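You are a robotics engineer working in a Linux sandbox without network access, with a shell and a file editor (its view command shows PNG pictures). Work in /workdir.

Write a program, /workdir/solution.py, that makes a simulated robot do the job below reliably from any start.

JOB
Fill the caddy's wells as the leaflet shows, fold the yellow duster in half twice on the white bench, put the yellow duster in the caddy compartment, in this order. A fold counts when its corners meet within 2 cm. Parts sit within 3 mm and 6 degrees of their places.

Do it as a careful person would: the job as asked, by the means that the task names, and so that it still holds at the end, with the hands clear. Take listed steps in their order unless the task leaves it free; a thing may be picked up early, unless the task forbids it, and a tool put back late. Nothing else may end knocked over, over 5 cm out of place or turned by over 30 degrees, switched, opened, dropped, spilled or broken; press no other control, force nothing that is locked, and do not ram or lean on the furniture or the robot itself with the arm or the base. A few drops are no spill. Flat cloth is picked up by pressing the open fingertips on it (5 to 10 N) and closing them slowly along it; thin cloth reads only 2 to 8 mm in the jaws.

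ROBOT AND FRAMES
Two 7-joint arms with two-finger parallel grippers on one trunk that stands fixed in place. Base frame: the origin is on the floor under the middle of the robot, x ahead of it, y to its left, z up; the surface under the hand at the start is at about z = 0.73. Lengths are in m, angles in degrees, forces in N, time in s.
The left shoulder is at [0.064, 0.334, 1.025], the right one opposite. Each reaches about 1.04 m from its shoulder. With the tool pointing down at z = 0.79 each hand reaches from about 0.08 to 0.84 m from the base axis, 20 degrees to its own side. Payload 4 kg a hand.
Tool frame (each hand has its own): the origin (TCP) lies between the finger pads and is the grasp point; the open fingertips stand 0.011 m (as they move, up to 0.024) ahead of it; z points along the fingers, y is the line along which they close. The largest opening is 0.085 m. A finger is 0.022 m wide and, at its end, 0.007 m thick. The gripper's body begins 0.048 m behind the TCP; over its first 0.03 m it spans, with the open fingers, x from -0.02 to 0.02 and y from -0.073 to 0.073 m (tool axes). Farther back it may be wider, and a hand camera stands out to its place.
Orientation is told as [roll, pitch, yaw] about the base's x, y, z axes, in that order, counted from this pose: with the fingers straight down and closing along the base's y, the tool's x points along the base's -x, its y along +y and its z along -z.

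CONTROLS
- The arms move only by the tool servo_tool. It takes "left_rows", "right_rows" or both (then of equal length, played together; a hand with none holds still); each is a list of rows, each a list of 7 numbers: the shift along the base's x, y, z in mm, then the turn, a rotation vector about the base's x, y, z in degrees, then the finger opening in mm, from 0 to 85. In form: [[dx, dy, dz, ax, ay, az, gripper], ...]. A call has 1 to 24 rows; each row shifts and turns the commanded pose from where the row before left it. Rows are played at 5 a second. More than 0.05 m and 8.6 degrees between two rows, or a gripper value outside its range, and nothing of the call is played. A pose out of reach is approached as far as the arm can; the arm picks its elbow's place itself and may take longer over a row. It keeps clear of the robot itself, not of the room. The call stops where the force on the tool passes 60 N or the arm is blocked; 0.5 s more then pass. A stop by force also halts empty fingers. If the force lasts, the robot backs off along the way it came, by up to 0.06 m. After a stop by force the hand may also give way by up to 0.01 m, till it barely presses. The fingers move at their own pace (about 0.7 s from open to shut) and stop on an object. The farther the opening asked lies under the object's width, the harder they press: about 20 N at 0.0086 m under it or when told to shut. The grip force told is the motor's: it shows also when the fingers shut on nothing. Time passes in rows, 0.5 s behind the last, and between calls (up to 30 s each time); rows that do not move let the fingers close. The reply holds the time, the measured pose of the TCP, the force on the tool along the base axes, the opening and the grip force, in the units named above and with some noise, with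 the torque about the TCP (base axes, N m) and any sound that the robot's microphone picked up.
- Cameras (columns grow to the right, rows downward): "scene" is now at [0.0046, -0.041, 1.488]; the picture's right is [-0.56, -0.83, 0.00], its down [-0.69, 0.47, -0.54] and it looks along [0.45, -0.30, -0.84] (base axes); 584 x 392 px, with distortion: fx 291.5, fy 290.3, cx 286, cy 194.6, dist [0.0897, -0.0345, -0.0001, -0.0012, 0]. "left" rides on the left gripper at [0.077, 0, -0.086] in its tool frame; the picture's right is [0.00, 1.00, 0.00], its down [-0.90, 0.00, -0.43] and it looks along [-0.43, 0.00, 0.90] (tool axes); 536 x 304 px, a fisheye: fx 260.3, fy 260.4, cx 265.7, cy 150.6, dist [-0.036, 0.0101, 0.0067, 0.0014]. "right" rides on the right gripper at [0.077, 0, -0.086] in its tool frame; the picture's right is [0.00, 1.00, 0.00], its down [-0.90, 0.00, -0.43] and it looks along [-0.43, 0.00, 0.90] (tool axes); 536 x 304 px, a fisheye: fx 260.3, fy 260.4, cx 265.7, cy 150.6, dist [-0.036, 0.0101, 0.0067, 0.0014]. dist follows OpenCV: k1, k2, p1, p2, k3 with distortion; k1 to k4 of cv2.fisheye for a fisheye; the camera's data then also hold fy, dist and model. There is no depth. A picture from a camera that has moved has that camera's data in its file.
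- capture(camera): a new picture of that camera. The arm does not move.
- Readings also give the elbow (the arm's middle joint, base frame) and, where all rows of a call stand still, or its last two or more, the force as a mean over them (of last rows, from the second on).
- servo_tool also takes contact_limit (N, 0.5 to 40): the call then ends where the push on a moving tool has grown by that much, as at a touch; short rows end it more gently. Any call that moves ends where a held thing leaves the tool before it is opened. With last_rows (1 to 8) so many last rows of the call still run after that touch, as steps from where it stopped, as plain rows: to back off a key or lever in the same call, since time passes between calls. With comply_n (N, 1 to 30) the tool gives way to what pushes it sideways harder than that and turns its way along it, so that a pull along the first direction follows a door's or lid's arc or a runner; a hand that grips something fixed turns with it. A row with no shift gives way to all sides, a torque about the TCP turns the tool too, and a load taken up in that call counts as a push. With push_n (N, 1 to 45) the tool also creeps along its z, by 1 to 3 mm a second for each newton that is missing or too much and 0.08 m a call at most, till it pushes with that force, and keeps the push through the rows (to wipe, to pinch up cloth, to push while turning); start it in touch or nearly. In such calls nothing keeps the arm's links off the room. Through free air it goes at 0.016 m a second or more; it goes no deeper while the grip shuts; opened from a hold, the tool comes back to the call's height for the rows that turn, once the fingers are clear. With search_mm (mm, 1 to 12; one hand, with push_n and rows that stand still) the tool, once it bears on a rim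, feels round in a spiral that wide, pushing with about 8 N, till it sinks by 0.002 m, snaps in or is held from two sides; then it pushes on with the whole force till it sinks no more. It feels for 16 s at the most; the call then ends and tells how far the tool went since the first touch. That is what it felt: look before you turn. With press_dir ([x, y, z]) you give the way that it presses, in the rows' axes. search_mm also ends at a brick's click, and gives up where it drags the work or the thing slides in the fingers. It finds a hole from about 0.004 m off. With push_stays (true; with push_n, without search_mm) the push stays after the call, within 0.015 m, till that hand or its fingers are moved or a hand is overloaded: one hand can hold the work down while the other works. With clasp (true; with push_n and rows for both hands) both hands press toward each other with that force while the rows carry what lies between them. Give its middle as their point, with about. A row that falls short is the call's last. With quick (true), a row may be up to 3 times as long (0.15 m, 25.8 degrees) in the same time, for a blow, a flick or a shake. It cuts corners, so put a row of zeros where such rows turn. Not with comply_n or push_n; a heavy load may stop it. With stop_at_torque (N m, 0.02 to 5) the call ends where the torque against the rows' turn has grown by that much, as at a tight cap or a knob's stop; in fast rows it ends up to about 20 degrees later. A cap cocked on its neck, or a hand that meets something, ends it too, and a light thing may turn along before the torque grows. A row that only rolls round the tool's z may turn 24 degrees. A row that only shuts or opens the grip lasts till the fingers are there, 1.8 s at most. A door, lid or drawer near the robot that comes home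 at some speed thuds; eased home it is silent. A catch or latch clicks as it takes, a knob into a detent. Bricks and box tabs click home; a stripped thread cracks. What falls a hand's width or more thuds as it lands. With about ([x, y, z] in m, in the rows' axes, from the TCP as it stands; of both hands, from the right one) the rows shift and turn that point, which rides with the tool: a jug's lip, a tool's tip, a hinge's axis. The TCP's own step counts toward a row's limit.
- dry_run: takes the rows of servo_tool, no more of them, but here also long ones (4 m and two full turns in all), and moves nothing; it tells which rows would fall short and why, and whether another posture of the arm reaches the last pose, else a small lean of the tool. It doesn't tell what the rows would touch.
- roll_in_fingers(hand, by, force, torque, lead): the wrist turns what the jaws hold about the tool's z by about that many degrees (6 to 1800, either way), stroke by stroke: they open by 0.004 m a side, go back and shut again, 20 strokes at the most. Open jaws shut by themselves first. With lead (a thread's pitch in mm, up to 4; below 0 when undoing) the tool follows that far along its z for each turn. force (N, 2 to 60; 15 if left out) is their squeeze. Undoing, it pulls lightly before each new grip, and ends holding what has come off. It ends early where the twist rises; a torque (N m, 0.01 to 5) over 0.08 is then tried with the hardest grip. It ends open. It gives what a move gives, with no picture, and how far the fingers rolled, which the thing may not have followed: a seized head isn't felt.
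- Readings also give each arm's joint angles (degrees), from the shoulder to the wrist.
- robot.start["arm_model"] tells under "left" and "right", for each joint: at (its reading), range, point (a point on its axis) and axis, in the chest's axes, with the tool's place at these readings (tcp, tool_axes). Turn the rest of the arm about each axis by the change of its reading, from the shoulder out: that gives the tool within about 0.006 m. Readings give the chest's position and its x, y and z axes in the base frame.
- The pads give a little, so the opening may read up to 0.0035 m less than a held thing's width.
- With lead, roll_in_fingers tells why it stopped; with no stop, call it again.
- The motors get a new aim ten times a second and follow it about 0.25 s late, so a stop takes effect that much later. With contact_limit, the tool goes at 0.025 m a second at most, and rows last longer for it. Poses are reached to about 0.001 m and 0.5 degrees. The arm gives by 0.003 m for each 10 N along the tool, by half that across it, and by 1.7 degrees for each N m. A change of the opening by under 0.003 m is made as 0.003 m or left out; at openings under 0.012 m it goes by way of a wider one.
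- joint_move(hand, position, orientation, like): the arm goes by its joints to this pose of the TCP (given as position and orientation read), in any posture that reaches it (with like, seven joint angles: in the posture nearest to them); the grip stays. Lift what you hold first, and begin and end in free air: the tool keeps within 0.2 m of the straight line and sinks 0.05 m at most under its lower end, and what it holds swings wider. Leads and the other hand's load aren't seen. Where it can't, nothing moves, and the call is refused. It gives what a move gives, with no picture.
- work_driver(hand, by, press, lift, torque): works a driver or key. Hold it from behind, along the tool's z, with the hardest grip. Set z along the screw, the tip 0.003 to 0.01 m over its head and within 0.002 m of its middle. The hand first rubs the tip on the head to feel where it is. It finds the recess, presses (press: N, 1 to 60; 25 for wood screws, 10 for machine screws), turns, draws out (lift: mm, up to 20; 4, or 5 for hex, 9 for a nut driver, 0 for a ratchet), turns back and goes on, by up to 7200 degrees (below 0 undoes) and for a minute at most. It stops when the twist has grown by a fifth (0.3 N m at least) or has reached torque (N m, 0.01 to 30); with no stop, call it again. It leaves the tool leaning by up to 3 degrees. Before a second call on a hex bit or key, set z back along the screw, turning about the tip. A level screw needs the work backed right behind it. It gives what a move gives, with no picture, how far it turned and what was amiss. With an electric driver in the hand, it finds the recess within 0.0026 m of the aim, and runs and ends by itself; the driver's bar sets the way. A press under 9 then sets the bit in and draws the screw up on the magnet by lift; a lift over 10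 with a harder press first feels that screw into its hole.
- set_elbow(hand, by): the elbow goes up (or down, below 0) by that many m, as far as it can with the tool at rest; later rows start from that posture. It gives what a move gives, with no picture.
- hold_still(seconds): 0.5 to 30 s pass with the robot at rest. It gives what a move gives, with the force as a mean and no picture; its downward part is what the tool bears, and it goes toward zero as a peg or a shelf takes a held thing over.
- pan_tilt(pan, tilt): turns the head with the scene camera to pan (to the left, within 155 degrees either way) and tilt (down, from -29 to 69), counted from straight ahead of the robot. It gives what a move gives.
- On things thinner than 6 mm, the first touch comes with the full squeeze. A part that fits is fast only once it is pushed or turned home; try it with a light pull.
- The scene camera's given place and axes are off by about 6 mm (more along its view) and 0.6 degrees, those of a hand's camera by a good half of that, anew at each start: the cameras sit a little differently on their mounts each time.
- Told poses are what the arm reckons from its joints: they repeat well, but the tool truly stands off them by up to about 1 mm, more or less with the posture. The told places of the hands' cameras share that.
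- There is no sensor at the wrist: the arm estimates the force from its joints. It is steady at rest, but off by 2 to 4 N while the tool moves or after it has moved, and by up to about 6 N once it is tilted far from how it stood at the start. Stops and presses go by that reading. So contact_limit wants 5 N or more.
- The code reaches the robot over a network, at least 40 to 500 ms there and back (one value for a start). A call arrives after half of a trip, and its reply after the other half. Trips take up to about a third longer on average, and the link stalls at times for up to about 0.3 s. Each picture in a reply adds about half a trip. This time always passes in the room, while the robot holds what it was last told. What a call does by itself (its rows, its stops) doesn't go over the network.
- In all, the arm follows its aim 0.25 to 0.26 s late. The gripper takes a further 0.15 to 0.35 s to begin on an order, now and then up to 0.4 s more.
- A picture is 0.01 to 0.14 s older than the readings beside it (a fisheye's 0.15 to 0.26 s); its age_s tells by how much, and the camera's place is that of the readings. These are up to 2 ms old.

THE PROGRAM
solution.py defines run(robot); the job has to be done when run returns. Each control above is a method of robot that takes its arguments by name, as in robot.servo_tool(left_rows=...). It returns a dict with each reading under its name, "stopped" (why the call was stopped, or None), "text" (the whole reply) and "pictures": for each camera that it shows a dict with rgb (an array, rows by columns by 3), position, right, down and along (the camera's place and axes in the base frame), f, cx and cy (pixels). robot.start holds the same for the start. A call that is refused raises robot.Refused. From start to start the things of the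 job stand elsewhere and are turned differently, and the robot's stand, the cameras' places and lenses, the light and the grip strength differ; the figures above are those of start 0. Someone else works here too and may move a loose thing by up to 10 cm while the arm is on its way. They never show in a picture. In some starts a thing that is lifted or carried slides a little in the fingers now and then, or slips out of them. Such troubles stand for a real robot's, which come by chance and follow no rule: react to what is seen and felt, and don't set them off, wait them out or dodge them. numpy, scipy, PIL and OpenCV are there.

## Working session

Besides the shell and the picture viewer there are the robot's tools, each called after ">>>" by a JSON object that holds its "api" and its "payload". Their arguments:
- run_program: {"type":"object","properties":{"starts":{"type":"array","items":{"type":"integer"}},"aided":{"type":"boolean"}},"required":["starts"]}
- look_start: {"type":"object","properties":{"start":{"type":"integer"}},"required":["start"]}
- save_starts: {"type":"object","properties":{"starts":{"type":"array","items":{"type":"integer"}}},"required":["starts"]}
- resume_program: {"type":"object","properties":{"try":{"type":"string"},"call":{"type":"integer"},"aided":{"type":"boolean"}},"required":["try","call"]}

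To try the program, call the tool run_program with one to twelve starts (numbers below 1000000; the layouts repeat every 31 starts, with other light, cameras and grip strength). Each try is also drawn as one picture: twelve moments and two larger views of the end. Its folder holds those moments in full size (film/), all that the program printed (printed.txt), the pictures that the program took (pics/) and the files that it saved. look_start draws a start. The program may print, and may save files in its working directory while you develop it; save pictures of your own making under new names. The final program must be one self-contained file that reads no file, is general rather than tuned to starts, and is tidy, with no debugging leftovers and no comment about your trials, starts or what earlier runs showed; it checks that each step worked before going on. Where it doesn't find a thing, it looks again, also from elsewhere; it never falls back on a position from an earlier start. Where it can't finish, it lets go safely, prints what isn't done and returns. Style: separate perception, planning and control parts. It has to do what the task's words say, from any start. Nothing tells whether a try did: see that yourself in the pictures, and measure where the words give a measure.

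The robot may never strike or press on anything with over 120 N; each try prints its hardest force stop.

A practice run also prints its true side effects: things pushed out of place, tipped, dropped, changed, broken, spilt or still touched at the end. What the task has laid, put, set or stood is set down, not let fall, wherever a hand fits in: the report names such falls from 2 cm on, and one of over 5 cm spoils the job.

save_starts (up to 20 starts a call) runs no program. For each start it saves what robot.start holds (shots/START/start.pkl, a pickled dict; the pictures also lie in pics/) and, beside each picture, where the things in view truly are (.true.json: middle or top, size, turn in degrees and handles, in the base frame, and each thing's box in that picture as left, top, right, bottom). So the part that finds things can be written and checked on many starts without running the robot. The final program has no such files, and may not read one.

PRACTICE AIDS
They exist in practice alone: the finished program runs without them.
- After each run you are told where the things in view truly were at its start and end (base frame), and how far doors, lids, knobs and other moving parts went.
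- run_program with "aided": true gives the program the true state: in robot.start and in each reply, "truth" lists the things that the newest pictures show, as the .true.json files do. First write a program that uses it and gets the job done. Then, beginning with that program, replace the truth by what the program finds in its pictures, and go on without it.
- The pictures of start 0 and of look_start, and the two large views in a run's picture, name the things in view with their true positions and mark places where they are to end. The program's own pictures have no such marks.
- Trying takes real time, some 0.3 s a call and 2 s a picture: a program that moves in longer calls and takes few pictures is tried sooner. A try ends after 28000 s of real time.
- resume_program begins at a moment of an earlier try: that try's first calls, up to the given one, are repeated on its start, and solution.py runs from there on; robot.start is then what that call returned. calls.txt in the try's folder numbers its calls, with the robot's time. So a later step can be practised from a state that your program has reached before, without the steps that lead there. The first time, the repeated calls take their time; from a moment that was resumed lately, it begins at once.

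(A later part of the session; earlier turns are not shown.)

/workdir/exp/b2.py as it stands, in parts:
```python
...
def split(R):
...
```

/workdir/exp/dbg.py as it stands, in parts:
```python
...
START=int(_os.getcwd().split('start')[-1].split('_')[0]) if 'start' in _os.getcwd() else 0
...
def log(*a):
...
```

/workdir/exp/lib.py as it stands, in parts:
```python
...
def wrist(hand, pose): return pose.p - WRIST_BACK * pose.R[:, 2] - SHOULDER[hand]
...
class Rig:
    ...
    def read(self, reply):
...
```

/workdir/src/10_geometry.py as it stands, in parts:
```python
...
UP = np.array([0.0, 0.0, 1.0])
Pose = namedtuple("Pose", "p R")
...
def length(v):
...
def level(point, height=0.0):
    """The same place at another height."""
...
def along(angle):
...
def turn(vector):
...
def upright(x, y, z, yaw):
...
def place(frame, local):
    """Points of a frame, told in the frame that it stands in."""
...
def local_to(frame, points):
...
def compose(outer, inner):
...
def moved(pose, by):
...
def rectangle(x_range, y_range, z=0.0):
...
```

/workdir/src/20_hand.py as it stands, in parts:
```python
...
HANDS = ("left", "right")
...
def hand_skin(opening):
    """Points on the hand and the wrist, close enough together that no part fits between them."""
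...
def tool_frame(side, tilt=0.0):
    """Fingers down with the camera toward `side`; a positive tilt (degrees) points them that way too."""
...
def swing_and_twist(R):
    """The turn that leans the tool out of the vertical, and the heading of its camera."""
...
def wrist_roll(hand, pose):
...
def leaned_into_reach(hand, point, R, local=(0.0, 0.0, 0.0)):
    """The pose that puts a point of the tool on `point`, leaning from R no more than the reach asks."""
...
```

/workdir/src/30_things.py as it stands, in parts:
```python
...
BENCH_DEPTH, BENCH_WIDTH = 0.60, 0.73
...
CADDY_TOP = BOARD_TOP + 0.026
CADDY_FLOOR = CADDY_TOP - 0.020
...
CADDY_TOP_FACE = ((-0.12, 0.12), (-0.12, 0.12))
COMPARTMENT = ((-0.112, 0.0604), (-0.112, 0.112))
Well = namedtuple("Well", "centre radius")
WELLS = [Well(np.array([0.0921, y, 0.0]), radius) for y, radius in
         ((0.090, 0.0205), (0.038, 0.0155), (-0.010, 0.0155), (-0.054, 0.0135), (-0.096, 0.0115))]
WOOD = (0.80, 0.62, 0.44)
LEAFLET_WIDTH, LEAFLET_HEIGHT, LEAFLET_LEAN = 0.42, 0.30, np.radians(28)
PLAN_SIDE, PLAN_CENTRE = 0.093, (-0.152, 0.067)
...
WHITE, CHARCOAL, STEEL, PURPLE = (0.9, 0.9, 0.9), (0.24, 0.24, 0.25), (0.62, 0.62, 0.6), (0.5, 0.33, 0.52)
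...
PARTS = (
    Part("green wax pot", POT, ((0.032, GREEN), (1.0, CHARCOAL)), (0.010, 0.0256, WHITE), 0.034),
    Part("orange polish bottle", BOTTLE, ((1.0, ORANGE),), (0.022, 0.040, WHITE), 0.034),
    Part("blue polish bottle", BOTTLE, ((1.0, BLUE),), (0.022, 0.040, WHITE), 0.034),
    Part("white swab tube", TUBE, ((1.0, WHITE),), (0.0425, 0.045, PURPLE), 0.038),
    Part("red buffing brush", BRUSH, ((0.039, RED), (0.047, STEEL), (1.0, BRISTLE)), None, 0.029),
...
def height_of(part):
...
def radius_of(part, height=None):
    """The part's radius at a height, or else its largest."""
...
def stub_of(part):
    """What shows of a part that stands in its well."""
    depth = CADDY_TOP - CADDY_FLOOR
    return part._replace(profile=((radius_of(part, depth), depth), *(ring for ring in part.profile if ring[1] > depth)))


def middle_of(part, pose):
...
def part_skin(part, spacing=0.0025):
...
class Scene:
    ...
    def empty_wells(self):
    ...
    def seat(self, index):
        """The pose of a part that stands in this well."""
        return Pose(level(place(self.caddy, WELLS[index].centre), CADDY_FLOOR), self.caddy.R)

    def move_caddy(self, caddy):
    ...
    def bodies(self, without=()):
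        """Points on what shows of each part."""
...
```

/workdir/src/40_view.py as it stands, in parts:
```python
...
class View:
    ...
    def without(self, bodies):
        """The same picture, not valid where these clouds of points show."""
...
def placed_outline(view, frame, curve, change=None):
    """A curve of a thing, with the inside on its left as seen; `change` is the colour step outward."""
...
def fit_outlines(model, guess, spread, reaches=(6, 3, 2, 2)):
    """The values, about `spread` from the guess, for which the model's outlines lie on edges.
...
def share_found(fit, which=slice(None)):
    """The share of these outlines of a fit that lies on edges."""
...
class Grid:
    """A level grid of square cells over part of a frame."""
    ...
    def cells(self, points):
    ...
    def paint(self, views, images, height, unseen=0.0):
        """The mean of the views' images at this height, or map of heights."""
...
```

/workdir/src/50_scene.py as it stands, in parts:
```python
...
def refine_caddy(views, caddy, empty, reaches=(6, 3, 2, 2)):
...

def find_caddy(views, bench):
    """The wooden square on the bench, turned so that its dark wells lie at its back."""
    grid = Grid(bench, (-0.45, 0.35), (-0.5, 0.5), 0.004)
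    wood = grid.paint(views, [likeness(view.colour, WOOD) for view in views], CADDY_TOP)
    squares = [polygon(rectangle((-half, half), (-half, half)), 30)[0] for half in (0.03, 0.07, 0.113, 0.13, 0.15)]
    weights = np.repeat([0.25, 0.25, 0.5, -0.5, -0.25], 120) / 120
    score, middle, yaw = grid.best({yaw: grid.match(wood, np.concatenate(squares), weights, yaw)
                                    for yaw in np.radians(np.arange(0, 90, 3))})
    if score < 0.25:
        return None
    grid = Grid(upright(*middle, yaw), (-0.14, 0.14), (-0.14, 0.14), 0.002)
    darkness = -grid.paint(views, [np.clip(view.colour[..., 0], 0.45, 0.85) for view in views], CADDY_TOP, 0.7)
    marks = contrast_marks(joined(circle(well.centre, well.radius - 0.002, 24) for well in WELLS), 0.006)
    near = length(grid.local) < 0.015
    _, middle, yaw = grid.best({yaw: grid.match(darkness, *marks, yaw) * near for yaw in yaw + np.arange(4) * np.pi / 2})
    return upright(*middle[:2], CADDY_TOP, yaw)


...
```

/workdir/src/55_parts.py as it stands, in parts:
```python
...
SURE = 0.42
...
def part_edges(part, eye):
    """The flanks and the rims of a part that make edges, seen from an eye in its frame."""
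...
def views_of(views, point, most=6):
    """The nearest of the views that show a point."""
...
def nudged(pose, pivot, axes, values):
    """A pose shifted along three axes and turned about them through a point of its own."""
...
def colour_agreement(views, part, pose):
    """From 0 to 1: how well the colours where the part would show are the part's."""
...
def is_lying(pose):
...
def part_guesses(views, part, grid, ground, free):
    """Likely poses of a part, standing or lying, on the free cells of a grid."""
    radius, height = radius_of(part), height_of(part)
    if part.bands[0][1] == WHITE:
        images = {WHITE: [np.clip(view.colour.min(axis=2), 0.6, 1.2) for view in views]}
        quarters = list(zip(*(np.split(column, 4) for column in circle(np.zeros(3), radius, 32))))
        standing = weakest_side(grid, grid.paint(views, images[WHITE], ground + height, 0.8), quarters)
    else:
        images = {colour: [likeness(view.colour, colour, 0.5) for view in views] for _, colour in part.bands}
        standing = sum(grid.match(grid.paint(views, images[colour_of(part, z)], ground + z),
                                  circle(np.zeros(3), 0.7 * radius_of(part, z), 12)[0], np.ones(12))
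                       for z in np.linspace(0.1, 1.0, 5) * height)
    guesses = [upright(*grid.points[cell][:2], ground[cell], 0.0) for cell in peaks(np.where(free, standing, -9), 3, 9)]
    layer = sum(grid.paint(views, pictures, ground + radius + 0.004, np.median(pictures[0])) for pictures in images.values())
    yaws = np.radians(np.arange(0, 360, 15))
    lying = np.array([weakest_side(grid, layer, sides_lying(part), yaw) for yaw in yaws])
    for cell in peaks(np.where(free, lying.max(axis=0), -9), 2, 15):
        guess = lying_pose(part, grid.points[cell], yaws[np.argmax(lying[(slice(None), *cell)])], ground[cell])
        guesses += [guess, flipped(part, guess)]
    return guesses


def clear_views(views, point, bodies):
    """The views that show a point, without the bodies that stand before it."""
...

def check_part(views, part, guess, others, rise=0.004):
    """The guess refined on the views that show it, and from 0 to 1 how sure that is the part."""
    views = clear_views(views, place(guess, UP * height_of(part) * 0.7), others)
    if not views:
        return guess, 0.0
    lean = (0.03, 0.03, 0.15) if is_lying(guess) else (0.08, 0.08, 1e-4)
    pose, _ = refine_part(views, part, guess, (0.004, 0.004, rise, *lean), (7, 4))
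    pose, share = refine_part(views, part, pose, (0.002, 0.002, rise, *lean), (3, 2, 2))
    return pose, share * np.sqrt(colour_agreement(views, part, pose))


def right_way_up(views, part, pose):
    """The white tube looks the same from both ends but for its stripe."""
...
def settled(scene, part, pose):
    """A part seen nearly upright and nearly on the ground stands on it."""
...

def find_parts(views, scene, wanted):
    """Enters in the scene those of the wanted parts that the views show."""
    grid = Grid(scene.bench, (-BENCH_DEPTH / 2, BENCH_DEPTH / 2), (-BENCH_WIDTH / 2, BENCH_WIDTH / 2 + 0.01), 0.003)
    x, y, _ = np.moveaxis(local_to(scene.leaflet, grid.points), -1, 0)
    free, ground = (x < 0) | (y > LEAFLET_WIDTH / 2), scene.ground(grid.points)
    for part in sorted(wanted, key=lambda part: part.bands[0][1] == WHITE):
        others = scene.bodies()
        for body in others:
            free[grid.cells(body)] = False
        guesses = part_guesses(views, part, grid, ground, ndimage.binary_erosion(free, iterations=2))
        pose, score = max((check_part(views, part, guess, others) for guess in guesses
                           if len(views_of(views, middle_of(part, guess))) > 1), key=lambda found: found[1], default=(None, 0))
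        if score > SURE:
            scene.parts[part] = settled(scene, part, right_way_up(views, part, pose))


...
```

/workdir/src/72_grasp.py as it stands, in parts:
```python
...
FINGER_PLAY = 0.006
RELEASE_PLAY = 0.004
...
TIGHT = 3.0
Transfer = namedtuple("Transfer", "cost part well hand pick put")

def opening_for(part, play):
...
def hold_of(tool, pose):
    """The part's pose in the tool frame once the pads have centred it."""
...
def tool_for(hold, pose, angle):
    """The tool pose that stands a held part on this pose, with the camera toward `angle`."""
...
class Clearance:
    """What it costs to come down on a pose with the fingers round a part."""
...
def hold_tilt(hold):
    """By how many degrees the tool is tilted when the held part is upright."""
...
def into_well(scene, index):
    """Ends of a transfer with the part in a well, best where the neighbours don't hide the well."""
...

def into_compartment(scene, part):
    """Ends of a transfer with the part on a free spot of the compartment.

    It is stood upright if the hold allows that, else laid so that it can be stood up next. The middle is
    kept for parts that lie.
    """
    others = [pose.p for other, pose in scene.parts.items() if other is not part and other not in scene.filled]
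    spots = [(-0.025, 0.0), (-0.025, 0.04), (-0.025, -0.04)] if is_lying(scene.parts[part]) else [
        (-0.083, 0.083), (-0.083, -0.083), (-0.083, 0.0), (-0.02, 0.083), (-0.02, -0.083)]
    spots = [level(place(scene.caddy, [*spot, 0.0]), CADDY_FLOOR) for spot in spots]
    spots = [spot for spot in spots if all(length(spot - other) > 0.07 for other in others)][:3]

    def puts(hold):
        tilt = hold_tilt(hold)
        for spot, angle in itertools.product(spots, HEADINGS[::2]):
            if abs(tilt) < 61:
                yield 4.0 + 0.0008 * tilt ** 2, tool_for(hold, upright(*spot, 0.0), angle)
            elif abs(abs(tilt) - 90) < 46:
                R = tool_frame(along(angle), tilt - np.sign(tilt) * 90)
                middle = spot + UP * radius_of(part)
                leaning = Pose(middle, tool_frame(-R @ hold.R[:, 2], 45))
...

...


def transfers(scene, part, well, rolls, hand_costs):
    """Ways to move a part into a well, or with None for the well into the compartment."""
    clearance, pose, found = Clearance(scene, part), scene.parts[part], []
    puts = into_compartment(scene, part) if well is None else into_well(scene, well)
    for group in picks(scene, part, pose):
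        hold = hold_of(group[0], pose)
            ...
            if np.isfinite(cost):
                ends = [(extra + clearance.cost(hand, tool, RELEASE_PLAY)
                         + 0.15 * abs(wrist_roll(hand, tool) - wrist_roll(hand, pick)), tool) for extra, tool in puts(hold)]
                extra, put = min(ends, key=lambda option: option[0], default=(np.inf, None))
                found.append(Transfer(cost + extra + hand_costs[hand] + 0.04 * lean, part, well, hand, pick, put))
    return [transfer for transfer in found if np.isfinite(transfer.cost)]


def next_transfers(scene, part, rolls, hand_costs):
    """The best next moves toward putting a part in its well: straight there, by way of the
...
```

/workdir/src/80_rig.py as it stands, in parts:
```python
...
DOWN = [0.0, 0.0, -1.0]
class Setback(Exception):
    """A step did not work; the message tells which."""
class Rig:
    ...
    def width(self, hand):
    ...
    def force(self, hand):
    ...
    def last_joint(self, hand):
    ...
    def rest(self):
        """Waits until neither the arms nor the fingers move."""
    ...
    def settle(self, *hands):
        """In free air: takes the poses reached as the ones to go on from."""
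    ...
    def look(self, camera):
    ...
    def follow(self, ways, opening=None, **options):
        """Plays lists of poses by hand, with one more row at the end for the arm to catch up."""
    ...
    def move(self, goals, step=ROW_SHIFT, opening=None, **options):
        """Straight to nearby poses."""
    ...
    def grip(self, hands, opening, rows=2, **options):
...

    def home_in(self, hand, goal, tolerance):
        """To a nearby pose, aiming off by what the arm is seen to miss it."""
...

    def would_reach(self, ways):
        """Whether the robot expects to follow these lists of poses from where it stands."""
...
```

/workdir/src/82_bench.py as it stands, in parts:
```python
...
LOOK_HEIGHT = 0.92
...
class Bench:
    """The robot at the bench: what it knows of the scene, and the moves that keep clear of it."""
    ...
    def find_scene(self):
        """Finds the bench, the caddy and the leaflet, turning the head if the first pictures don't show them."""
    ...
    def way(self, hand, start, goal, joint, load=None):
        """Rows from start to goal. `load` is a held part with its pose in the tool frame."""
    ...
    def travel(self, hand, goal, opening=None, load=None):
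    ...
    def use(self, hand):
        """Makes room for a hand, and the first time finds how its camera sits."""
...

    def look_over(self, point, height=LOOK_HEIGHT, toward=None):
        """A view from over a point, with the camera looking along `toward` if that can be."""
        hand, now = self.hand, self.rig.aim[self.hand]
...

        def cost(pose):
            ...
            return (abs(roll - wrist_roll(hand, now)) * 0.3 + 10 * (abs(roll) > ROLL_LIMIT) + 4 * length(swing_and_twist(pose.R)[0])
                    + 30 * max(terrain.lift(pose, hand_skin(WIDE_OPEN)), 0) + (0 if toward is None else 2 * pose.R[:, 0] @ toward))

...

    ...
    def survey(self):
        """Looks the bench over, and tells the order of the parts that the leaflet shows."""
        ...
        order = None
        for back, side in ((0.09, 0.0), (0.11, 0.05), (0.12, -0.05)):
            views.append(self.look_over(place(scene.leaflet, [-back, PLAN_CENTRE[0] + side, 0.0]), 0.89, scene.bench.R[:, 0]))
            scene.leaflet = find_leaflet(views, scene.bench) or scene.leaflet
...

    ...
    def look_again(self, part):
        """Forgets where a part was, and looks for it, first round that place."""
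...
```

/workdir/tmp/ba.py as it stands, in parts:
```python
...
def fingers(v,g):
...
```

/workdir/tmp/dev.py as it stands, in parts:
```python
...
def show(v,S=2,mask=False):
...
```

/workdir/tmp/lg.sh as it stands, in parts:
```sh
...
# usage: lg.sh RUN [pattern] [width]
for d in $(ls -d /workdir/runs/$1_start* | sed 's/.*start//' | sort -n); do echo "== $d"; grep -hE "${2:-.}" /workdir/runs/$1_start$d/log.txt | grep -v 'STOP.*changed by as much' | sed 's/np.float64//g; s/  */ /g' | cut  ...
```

```bash
cd /workdir && python3 - <<'P'
import re
def sub(f,a,b,n=1):
    s=open(f).read(); assert a in s,(f,a[:60]); open(f,'w').write(s.replace(a,b) if n==0 else s.replace(a,b,n))
f='src/30_things.py'
sub(f,'''COMPARTMENT = ((-0.112, 0.0604), (-0.112, 0.112))
Well = namedtuple("Well", "centre radius")
WELLS = [Well(np.array([0.0921, y, 0.0]), radius) for y, radius in
         ((0.090, 0.0205), (0.038, 0.0155), (-0.010, 0.0155), (-0.054, 0.0135), (-0.096, 0.0115))]''',
'''COMPARTMENT = ((-0.1121, 0.0606), (-0.1123, 0.1123))
Well = namedtuple("Well", "centre radius")
WELLS = [Well(np.array([0.0921, y, 0.0]), radius) for y, radius in
         ((0.090, 0.0208), (0.038, 0.0158), (-0.010, 0.0158), (-0.054, 0.0138), (-0.096, 0.0118))]
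WELL_DEPTH = 0.018''')
sub(f,'''    depth = CADDY_TOP - CADDY_FLOOR
    return part._replace(profile=((radius_of(part, depth), depth), *(ring for ring in part.profile if ring[1] > depth)))''',
'''    rings = [ring for ring in part.profile if ring[1] > WELL_DEPTH]
    return part._replace(profile=((radius_of(part, WELL_DEPTH), WELL_DEPTH), *rings))''')
sub(f,'level(place(self.caddy, WELLS[index].centre), CADDY_FLOOR)','level(place(self.caddy, WELLS[index].centre), CADDY_TOP - WELL_DEPTH)')

f='src/50_scene.py'
sub(f,'''def find_caddy(views, bench):
    """The wooden square on the bench, turned so that its dark wells lie at its back."""''','''def find_caddy(views, bench, before=None):
    """The wooden square on the bench, turned so that its dark wells lie at its back, or much as it was before."""''')
sub(f,'''    if score < 0.25:
        return None
    grid = Grid(upright''','''    if score < 0.25:
        return None
    yaws = yaw + np.arange(4) * np.pi / 2
    if before is not None:
        return upright(*middle[:2], CADDY_TOP, max(yaws, key=lambda yaw: along(yaw) @ before.R[:, 0]))
    grid = Grid(upright''')
sub(f,"for yaw in yaw + np.arange(4) * np.pi / 2})","for yaw in yaws})")

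f='src/55_parts.py'
sub(f,"for _, colour in part.bands}\n        standing","for _, colour in part.bands}\n        standing")
sub(f,'''    layer = sum(grid.paint(views, pictures, ground + radius + 0.004, np.median(pictures[0])) for pictures in images.values())''',
'''    layer = sum(grid.paint(views, pictures, ground + radius + 0.004, np.median(pictures[0]))
                for colour, pictures in images.items() if colour != STEEL)''')
sub(f,'''def check_part(views, part, guess, others, rise=0.004):
    """The guess refined on the views that show it, and from 0 to 1 how sure that is the part."""
    views = clear_views(views, place(guess, UP * height_of(part) * 0.7), others)
    if not views:
        return guess, 0.0
    lean = (0.03, 0.03, 0.15) if is_lying(guess) else (0.08, 0.08, 1e-4)
    pose, _ =''','''def check_part(views, part, guess, others):
    """The guess refined on the views that show it, and from 0 to 1 how sure that is the part.

    A single view can't tell height or lean, so these then stay as guessed.
    """
    views = clear_views(views, place(guess, UP * height_of(part) * 0.7), others)
    if not views:
        return guess, 0.0
    rise, lean = (0.004, 0.03 if is_lying(guess) else 0.08) if len(views) > 1 else (0.0004, 0.004)
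    lean = (lean, lean, 0.15 if is_lying(guess) else 1e-4)
    pose, _ =''')
s=open(f).read()
i=s.index('def find_parts')
s=s[:i]+'''def leaning_guesses(part, near):
    """Poses with the middle about that of another, leaning every way."""
    middle = middle_of(part, near)
    for lean, angle in itertools.product(np.radians([25, 50]), np.radians(np.arange(0, 360, 45))):
        R = turn(along(angle) * lean)
        yield Pose(middle - R[:, 2] * height_of(part) / 2, R)


def find_parts(views, scene, wanted):
    """Enters in the scene those of the wanted parts that the views show."""
    grid = Grid(scene.bench, (-BENCH_DEPTH / 2, BENCH_DEPTH / 2), (-BENCH_WIDTH / 2, BENCH_WIDTH / 2 + 0.01), 0.003)
    x, y, _ = np.moveaxis(local_to(scene.leaflet, grid.points), -1, 0)
    free, ground = (x < 0) | (y > LEAFLET_WIDTH / 2), scene.ground(grid.points)
    for part in sorted(wanted, key=lambda part: part.bands[0][1] == WHITE):
        others = scene.bodies()
        for body in others:
            free[grid.cells(body)] = False

        def best_of(guesses):
            return max((check_part(views, part, guess, others) for guess in guesses
                        if len(views_of(views, middle_of(part, guess))) > 1), key=lambda found: found[1], default=(None, 0.0))

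        guesses = part_guesses(views, part, grid, ground, ndimage.binary_erosion(free, iterations=2))
        pose, score = best_of(guesses)
        if score <= SURE and colour_agreement(views_of(views, middle_of(part, guesses[0])), part, guesses[0]) > 0.2:
            pose, score = best_of(leaning_guesses(part, guesses[0]))
        if score > SURE:
            scene.parts[part] = settled(scene, part, right_way_up(views, part, pose))


def refine_held(view, part, hold, spread):
    """A held part's pose in the tool frame near a guess, and the share of its edges that show there."""
    for reaches, share in (((8, 5, 3), 1.0), ((3, 2, 2), 0.5)):
        curves = part_edges(part, local_to(compose(view.tool, hold), view.camera.p))
        guess = hold

        def model(v):
            frame = compose(view.tool, nudged(guess, UP * height_of(part) / 2, np.eye(3), v))
            return [placed_outline(view, frame, curve) for curve in curves]

        fit = fit_outlines(model, np.zeros(6), np.array(spread) * share, reaches)
        hold = nudged(guess, UP * height_of(part) / 2, np.eye(3), fit.values)
    return hold, share_found(fit)


def find_held(view, part, hold):
    """A held part's pose in the tool frame, and how well it fits.

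    One picture hardly tells depth and lean, so these stay as they were unless the part has clearly slid.
    """
    firm, share = refine_held(view, part, hold, (0.003, 0.001, 0.0004, 0.005, 0.005, 0.002))
    starts = [hold] if share > 0.65 else [nudged(hold, UP * height_of(part) / 2, np.eye(3), np.array([0, 0, slide, 0, lean, 0]))
                                          for slide in (0.0, 0.007, 0.014) for lean in (0.0, 0.2, -0.2)]
    slid, slid_share = max((refine_held(view, part, start, (0.004, 0.001, 0.004, 0.008, 0.08, 0.002)) for start in starts),
                           key=lambda found: found[1])
    apart = abs(slid.p[2] - firm.p[2]) > 0.002 or slid.R[:, 2] @ firm.R[:, 2] < np.cos(np.radians(2.5))
    return (slid, slid_share) if apart and slid_share > share + 0.04 else (firm, share)
'''
open(f,'w').write(s)

f='src/72_grasp.py'
sub(f,'''def transfers(scene, part, well, rolls, hand_costs):
    """Ways to move a part into a well, or with None for the well into the compartment."""
    clearance, pose, found = Clearance(scene, part), scene.parts[part], []
    puts = into_compartment(scene, part) if well is None else into_well(scene, well)
''','''def best_put(clearance, puts, hand, hold, roll):
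    """The cost and the tool pose of the best end for a held part, from this roll of the wrist."""
    ends = [(extra + clearance.cost(hand, tool, RELEASE_PLAY) + 0.15 * abs(wrist_roll(hand, tool) - roll), tool)
            for extra, tool in puts(hold)]
    return min(ends, key=lambda option: option[0], default=(np.inf, None))


def transfers(scene, part, well, rolls, hand_costs):
    """Ways to move a part into a well, or with None for the well into the compartment."""
    clearance, pose, found = Clearance(scene, part), scene.parts[part], []
    puts = into_compartment(scene, part) if well is None else into_well(scene, well)
''')
sub(f,'''                ends = [(extra + clearance.cost(hand, tool, RELEASE_PLAY)
                         + 0.15 * abs(wrist_roll(hand, tool) - wrist_roll(hand, pick)), tool) for extra, tool in puts(hold)]
                extra, put = min(ends, key=lambda option: option[0], default=(np.inf, None))
''','''                extra, put = best_put(clearance, puts, hand, hold, wrist_roll(hand, pick))
''')
sub(f,'Transfer = namedtuple("Transfer", "cost part well hand pick put")','Transfer = namedtuple("Transfer", "cost part well hand pick put")')

f='src/80_rig.py'
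s=open(f).read()
i=s.index('    def home_in'); j=s.index('    def would_reach')
s=s[:i]+'''    def corrected(self, hand, goal):
        """The aim for a nearby pose, allowing for what the arm at rest now misses its aim by."""
        aim, pose = self.aim[hand], self.pose[hand]
        return Pose(goal.p + aim.p - pose.p, goal.R @ pose.R.T @ aim.R)

'''+s[j:]
open(f,'w').write(s)

f='src/82_bench.py'
sub(f,'''    def look_over(self, point, height=LOOK_HEIGHT, toward=None):
        """A view from over a point, with the camera looking along `toward` if that can be."""''','''    def follow_caddy(self, view):
        """Brings the caddy's pose up to date from a hand's view, with the head's help if it has been moved.

        Tells how far it stood from where it was last seen.
        """
        scene, before = self.scene, self.scene.caddy
        caddy, fit = refine_caddy([view.without(scene.bodies())], before, scene.empty_wells())
        if share_found(fit) < 0.5:
            scene.move_caddy(find_caddy([view, self.rig.look("scene")], scene.bench, before) or before)
            caddy, fit = refine_caddy([view.without(scene.bodies())], scene.caddy, scene.empty_wells(), (12, 8, 5, 3, 2, 2))
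        scene.move_caddy(caddy if share_found(fit) >= 0.5 else before)
        if share_found(fit) < 0.5:
            raise Setback("the caddy was not found")
        return length(place(caddy, rectangle(*CADDY_TOP_FACE)) - place(before, rectangle(*CADDY_TOP_FACE))).max()

    def look_over(self, point, height=LOOK_HEIGHT):
        """A view from over a point, with the camera to the left or the right if that can be."""''')
sub(f,"+ (0 if toward is None else 2 * pose.R[:, 0] @ toward))","+ abs(pose.R[:, 0] @ self.scene.bench.R[:, 0]))")
sub(f,'''((0.09, 0.0), (0.11, 0.05), (0.12, -0.05)):
            views.append(self.look_over(place(scene.leaflet, [-back, PLAN_CENTRE[0] + side, 0.0]), 0.89, scene.bench.R[:, 0]))''',
'''((0.04, 0.0), (0.07, 0.06), (0.07, -0.06), (0.12, 0.0)):
            views.append(self.look_over(place(scene.leaflet, [-back, PLAN_CENTRE[0] + side, 0.0]), 0.91))''')
P
cat > src/85_fill.py <<'E'
# --------------------------------------------------------------------------------------
# Control: filling the wells
# --------------------------------------------------------------------------------------

TOUCH = 6.0
SIGHT_HEIGHT = 0.022


class Filler:
    """Moves the parts, one transfer at a time. `hold` is the pose in the tool frame of the part in the fingers."""

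    def __init__(self, bench):
        self.bench, self.rig, self.scene = bench, bench.rig, bench.scene
        self.part = self.hand = self.hold = None

    def fill(self, part):
        """Puts a part in the next well."""
        for _ in range(12):
            transfer = self.choose(part)
            self.part, self.hand = transfer.part, transfer.hand
            try:
                self.carry_out(transfer)
            except Setback as setback:
                print(f"{transfer.part.name}: {setback}")
                self.get_rid()
                self.bench.look_again(transfer.part)
            if part in self.scene.filled:
                return
        raise Setback(f"the {part.name} would not go into its well")

    def choose(self, part):
        """The cheapest next transfer that the robot expects to be able to follow."""
        rig, bench = self.rig, self.bench
        rolls = {hand: wrist_roll(hand, rig.aim[hand]) for hand in HANDS}
        hand_costs = {hand: 1.0 * (hand != bench.hand) + 0.5 * (hand not in bench.calibrated) for hand in HANDS}
        for transfer in next_transfers(self.scene, part, rolls, hand_costs)[:8]:
            hand = transfer.hand
            bench.use(hand)
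            there = bench.way(hand, rig.aim[hand], transfer.pick, rig.last_joint(hand))
            onward = bench.way(hand, transfer.pick, transfer.put, wrist_roll(hand, transfer.pick))
            if there and onward and rig.would_reach({hand: there}) and rig.would_reach({hand: there + onward}):
                return transfer
        raise Setback(f"there is no way to take the {part.name}")

    def carry_out(self, transfer):
        if not self.take(transfer.pick):
            return
        if transfer.well is None:
            self.set_down(transfer.put)
        else:
            self.insert(transfer.put, transfer.well)
        self.let_go()
        self.check_put(transfer.well)

    def over(self, tool):
        """The tool raised so that its fingertips are clear of the part."""
        top = place(self.scene.parts[self.part], part_skin(self.part, 0.008))[:, 2].max()
        lowest = place(tool, hand_skin(opening_for(self.part, FINGER_PLAY)))[:, 2].min()
        return moved(tool, UP * (top + 0.012 - lowest))

    def take(self, pick):
        """Grips the part and lifts it, unless it stands a little otherwise than was planned for."""
        rig, scene, part, hand = self.rig, self.scene, self.part, self.hand
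        planned = scene.parts[part]
        self.bench.travel(hand, self.over(pick), opening_for(part, FINGER_PLAY))
        pose, score = check_part([rig.look(hand)], part, planned, scene.bodies(without=[part]))
        log('TAKE',part.name,round(score,2),(pose.p-planned.p)*1000)
        if score < SURE * 0.8:
            raise Setback("it is not where it was seen")
        scene.parts[part] = pose = settled(scene, part, pose)
        shift = level(middle_of(part, pose) - middle_of(part, planned))
        if length(shift) > 0.004 or pose.R[:, 2] @ planned.R[:, 2] < np.cos(np.radians(7)):
            return False
        aim = rig.corrected(hand, moved(pick, shift))
        rig.move({hand: self.over(aim)})
        if rig.move({hand: aim}, 0.005, contact_limit=TOUCH + 1):
            if rig.pose[hand].p[2] > pick.p[2] + 0.002:
                raise Setback("the fingers met something on the way down")
            rig.shift([hand], UP * 0.003)
        rig.grip([hand], 0.0, 1)
        rig.rest()
        self.hold = hold_of(rig.pose[hand], pose)
        self.check_grip()
        rig.shift([hand], UP * 0.012, 0.006)
        self.check_grip()
        return True

    def holds(self):
        return self.hold is not None and -0.008 < self.rig.width(self.hand) - 2 * radius_of(self.part) < 0.002

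    def check_grip(self):
        if not self.holds():
            raise Setback("it is not in the fingers")

    def carry_to(self, tool):
        """Takes the part to a pose of the tool and looks how it lies in the fingers and where the caddy is.

        Tells whether both are about as they were thought to be.
        """
        rig, scene, part, hand, before = self.rig, self.scene, self.part, self.hand, self.hold
        self.bench.travel(hand, tool, load=(part, before))
        self.check_grip()
        view = rig.look(hand)
        hold, share = find_held(view.without(scene.bodies(without=[part])), part, before)
        if share < 0.3:
            raise Setback("it could not be made out in the fingers")
        self.hold, scene.parts[part] = hold, compose(view.tool, hold)
        astray = self.bench.follow_caddy(view)
        log('SIGHT',round(share,2),(hold.p-before.p)*1000,round(hold_tilt(hold)-hold_tilt(before),1),round(astray*1000,1),rig.width(hand))
        return astray < 0.004 and length(hold.p - before.p) < 0.004 and abs(hold_tilt(hold) - hold_tilt(before)) < 3

    def new_put(self, puts):
        roll = wrist_roll(self.hand, self.rig.aim[self.hand])
        cost, put = best_put(Clearance(self.scene, self.part), puts, self.hand, self.hold, roll)
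        if not np.isfinite(cost):
            raise Setback("it can't be set down as it lies in the fingers")
        return put

    def set_down(self, put):
        """Lowers the part in the compartment until that bears it."""
        rig, scene, part, hand = self.rig, self.scene, self.part, self.hand
        planned = scene.parts[part]
        for _ in range(3):
            if self.carry_to(moved(put, UP * SIGHT_HEIGHT)):
                break
            put = self.new_put(into_compartment(scene, part, is_lying(planned)))
        self.lower(SIGHT_HEIGHT + 0.01)
        self.check_grip()
        scene.parts[part] = compose(rig.pose[hand], self.hold)

    def lower(self, most):
        """Down until something bears the hand, and back till it barely presses."""
        if self.rig.shift([self.hand], -UP * most, 0.0025, contact_limit=TOUCH):
            self.rig.shift([self.hand], UP * 0.001)

    def insert(self, put, well):
        """Sights the part on its well and lowers it; where it lands on the rim, it is felt into the well."""
        rig, scene, part, hand = self.rig, self.scene, self.part, self.hand

        def at(height):
            return tool_for(self.hold, moved(scene.seat(well), UP * (WELL_DEPTH + height)), swing_and_twist(put.R)[1])

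        def depth():
            return CADDY_TOP - compose(rig.pose[hand], self.hold).p[2]

        for _ in range(5):
            if not self.carry_to(at(SIGHT_HEIGHT)):
                put = self.new_put(into_well(scene, well))
                continue
            rig.move({hand: moved(rig.corrected(hand, at(0.005)), OFF(at(0)))}, 0.01)
            rig.shift([hand], -UP * (WELL_DEPTH + 0.01), 0.0025, contact_limit=TOUCH)
            log('DOWN',(compose(rig.pose[hand], self.hold).p-scene.seat(well).p)@tool_frame(at(0).R[:,0])*1000,rig.force(hand))
            if depth() < WELL_DEPTH - 0.004:
                rig.grip([hand], 0.0, push_n=8, search_mm=3, press_dir=DOWN)
                rig.aim[hand] = rig.pose[hand]
                log('FELT',(compose(rig.pose[hand], self.hold).p-scene.seat(well).p)@tool_frame(at(0).R[:,0])*1000,rig.force(hand),rig.reply['stopped'],[l for l in rig.reply['text'].split('\n') if 'touch' in l or 'felt' in l or 'search' in l])
            self.check_grip()
            if depth() >= WELL_DEPTH - 0.004:
                rig.shift([hand], UP * 0.001)
                scene.parts[part] = scene.seat(well)
                return
            rig.shift([hand], UP * (max(depth(), 0.0) + 0.008), 0.004)
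        raise Setback("it would not go into its well")

    def let_go(self):
        """Opens the fingers and raises them clear of the part."""
        rig, hand = self.rig, self.hand
        if rig.opening[hand] == 0.0:
            rig.grip([hand], opening_for(self.part, RELEASE_PLAY), 1)
        self.hold = None
        rig.settle(hand)
        rig.move({hand: leaned_into_reach(hand, rig.aim[hand].p + UP * 0.065, rig.aim[hand].R)}, 0.015)

    def get_rid(self):
        """Frees the hand: what it holds is set down in the compartment, or failing that right under it."""
        if self.holds():
            try:
                self.set_down(self.new_put(into_compartment(self.scene, self.part, False)))
            except Setback:
                self.lower(0.15 if self.holds() else 0.0)
        self.let_go()

    def check_put(self, well):
        """Sees that the part is where it was put."""
        scene, part = self.scene, self.part
        expected = scene.parts[part]
        if well is None:
            views = [self.rig.look(self.hand), self.bench.look_over(middle_of(part, expected))]
            pose, score = check_part(views, part, expected, scene.bodies(without=[part]))
            scene.parts[part] = settled(scene, part, pose)
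        else:
            pose, score = check_part([self.rig.look(self.hand)], stub_of(part), expected, scene.bodies(without=[part]))
        log('PUT',part.name,round(score,2),(pose.p-expected.p)*1000,np.degrees(np.arccos(min(pose.R[:,2]@expected.R[:,2],1))).round(1))
        if score < SURE * 0.8 or (well is not None and length(pose.p - expected.p) > 0.004):
            raise Setback("it is not where it was put")
        if well is not None:
            scene.filled.append(part)
E
python3 - <<'P'
def sub(f,a,b,n=1):
    s=open(f).read(); assert a in s,(f,a[:60]); open(f,'w').write(s.replace(a,b) if n==0 else s.replace(a,b,n))
f='/workdir/src/72_grasp.py'
sub(f,"def into_compartment(scene, part):","def into_compartment(scene, part, lying):")
sub(f,"if is_lying(scene.parts[part]) else [","if lying else [")
sub(f,"puts = into_compartment(scene, part) if well is None","puts = into_compartment(scene, part, is_lying(pose)) if well is None")
P
cat > exp/p1.py <<'E'
_rng=np.random.default_rng(START)
def OFF(tool):
    if START not in (0,3,9): return np.zeros(3)
    v=along(_rng.uniform(0,6.28))*0.0026; log('OFF',v@tool_frame(tool.R[:,0])*1000); return v
def run2(robot):
    B=Bench(robot); B.find_scene(); order=B.survey(); S=B.scene
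    def err(p): t=TRUTH.get(p.name); return t and float(round(length(middle_of(p,S.parts[p])-t['centre'])*1000,1))
    log('SURVEY',[p.name[0] for p in order],[err(p) for p in PARTS],B.rig.mount[B.hand]*1000)
    F=Filler(B); _c=F.carry_out
    def co(t): log('MOVE',t.part.name,t.well,t.hand,round(t.cost,1),round(np.degrees(np.arcsin(t.pick.R[2,0]))),np.round(B.rig.reply[t.hand+'_joint angles'])); _c(t)
    F.carry_out=co
    for p in order: F.fill(p)
    log('DONE')
E
./build.sh exp/dbg.py exp/p1.py; cat tmp/fake.py | head -70; cat tmp/t2.py
```

```text
1736 solution.py
"""kinematic stand-in for the robot to catch plain errors"""
import pickle,numpy as np,sys,os
from scipy.spatial.transform import Rotation as R
class Fake:
    class Refused(Exception): pass
    def __init__(s,k):
        s.start=pickle.load(open(f'/workdir/shots/{k}/start.pkl','rb')); s.o=dict(s.start); s.o['stopped']=None; s.o['text']=''
    def servo_tool(s,**a):
        o=dict(s.o)
        for h in('left','right'):
            rows=a.get(h+'_rows',[]); assert len(rows)<=24
            for r in rows:
                assert np.linalg.norm(r[:3])<=50 and np.linalg.norm(r[3:6])<=8.6 and 0<=r[6]<=85,r
                o[h+'_position']=list(np.array(o[h+'_position'])+np.array(r[:3])/1000); o[h+'_orientation']=list((R.from_rotvec(r[3:6],degrees=True)*R.from_euler('xyz',o[h+'_orientation'],degrees=True)).as_euler('xyz',degrees=True)); o[h+'_gripper_width']=r[6]/1000
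                q=list(o[h+'_joint angles']); q[6]+=r[5]*(-1 if h=='left' else 1); o[h+'_joint angles']=q
        o['time']+=0.5+0.2*max(len(a.get(h+'_rows',[])) for h in('left','right')); s.o=o; return o
    def hold_still(s,seconds): s.o=dict(s.o); s.o['time']+=seconds; return s.o
    def capture(s,camera): return {'pictures':s.start['pictures'],'text':''}
    def dry_run(s,**a): return {'text':''}
if __name__=='__main__':
    os.makedirs('/tmp/fk_start%s'%sys.argv[1],exist_ok=True); os.chdir('/tmp/fk_start%s'%sys.argv[1]); sys.path.insert(0,'/workdir'); import solution; solution.run(Fake(int(sys.argv[1]))); print(open('log.txt').read())
from dev import *
import time
M=pickle.load(open('tmp/m23.pkl','rb')); SC={}
for s in M:
    A=run_views(f'023_start{s}',M[s]); V=A[3:-1]; S=list(start_views(s).values()); B=refine_bench(V,find_bench(S)); C,_=refine_caddy(V,find_caddy(S,B),range(5))
    sc=Scene(B,C,find_leaflet(V,B)); sc.board=find_board(V,B,C); T=tab.truth(s); tb=tframe(T['polishing project board'])
    t0=time.time(); find_parts(V,sc,PARTS); t1=time.time(); SC[s]=(B,C,sc.leaflet,sc.board,dict(sc.parts))
    print(s,'board',(local_to(tb,sc.board.p)[:2]*1000).round(),round(np.degrees(heading(tb.R.T@sc.board.R[:,0]))),'plan',bool(read_plan(V,sc.leaflet)),[round(length(middle_of(p,x)-T[p.name]['centre'])*1000,1) for p,x in sc.parts.items()],round(t1-t0,1))
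pickle.dump({s:[tuple(x) for x in v[:4]]+[{p.name:tuple(x) for p,x in v[4].items()}] for s,v in SC.items()},open('tmp/sc23.pkl','wb'))
```

```bash
cd /workdir && timeout 500 python3 tmp/t2.py 2>&1 | sed 's/np.float64//g' | tail -14; timeout 200 python3 tmp/fake.py 0 2>&1 | tail -5 | cut -c1-400; python3 -m pyflakes solution.py 2>/dev/null | head
```

```text
0 board [0. 0.] 0 plan True [(0.8), (1.0), (0.8), (1.6), (0.8)] 3.2
1 board [ 1. -1.] 0 plan True [(0.8), (0.9), (0.9), (1.6), (0.6)] 3.4
3 board [1. 1.] 0 plan True [(0.7), (0.5), (0.6), (1.5), (0.7)] 3.5
5 board [1. 1.] 0 plan True [(0.9), (0.6), (0.5), (1.6), (0.3)] 3.7
6 board [1. 0.] 0 plan True [(1.3), (1.0), (1.0), (1.6), (0.7)] 3.2
9 board [ 1. -1.] 0 plan True [(1.2), (0.8), (1.0), (1.5), (1.1)] 4.0
14 board [ 0. -0.] 0 plan False [(0.9), (0.4), (0.6), (1.5), (0.5)] 3.3
16 board [-3. -1.] 0 plan True [(1.5), (1.5), (1.0), (2.2), (3.3)] 3.7
19 board [-0. -0.] 0 plan True [(1.0), (0.6), (0.9), (1.8), (1.0)] 3.6
20 board [-0. -0.] 0 plan True [(0.9), (0.5), (0.3), (1.8), (0.8)] 3.5
26 board [-1.  1.] 0 plan True [(1.0), (0.5), (0.8), (1.5), (0.8)] 3.4
27 board [-1.  0.] 0 plan True [(2.6), (0.9), (1.1), (1.8), (0.7)] 3.9
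 139.4 TAKE green wax pot 0.41 [ 1.5812 -5.4804 -0.056 ]
 139.4 SETBACK the green wax pot would not go into its well
 139.4 EXC Traceback (most recent call last): |   File "/workdir/solution.py", line 1716, in run |     try: (globals().get('run2') or _run)(_Spy(robot)) |          ~~~~~~~~~~~~~~~~~~~~~~~~~~~~~~~^^^^^^^^^^^^^ |   File "/workdir/solution.py", line 1735, in run2 |     for p in order: F.fill(p) |                     ~~~~~~^^^ |   File "/workdir/solution.py", line 1508, in fill |     raise Setback(f"t
 139.4 END cpu 40
```

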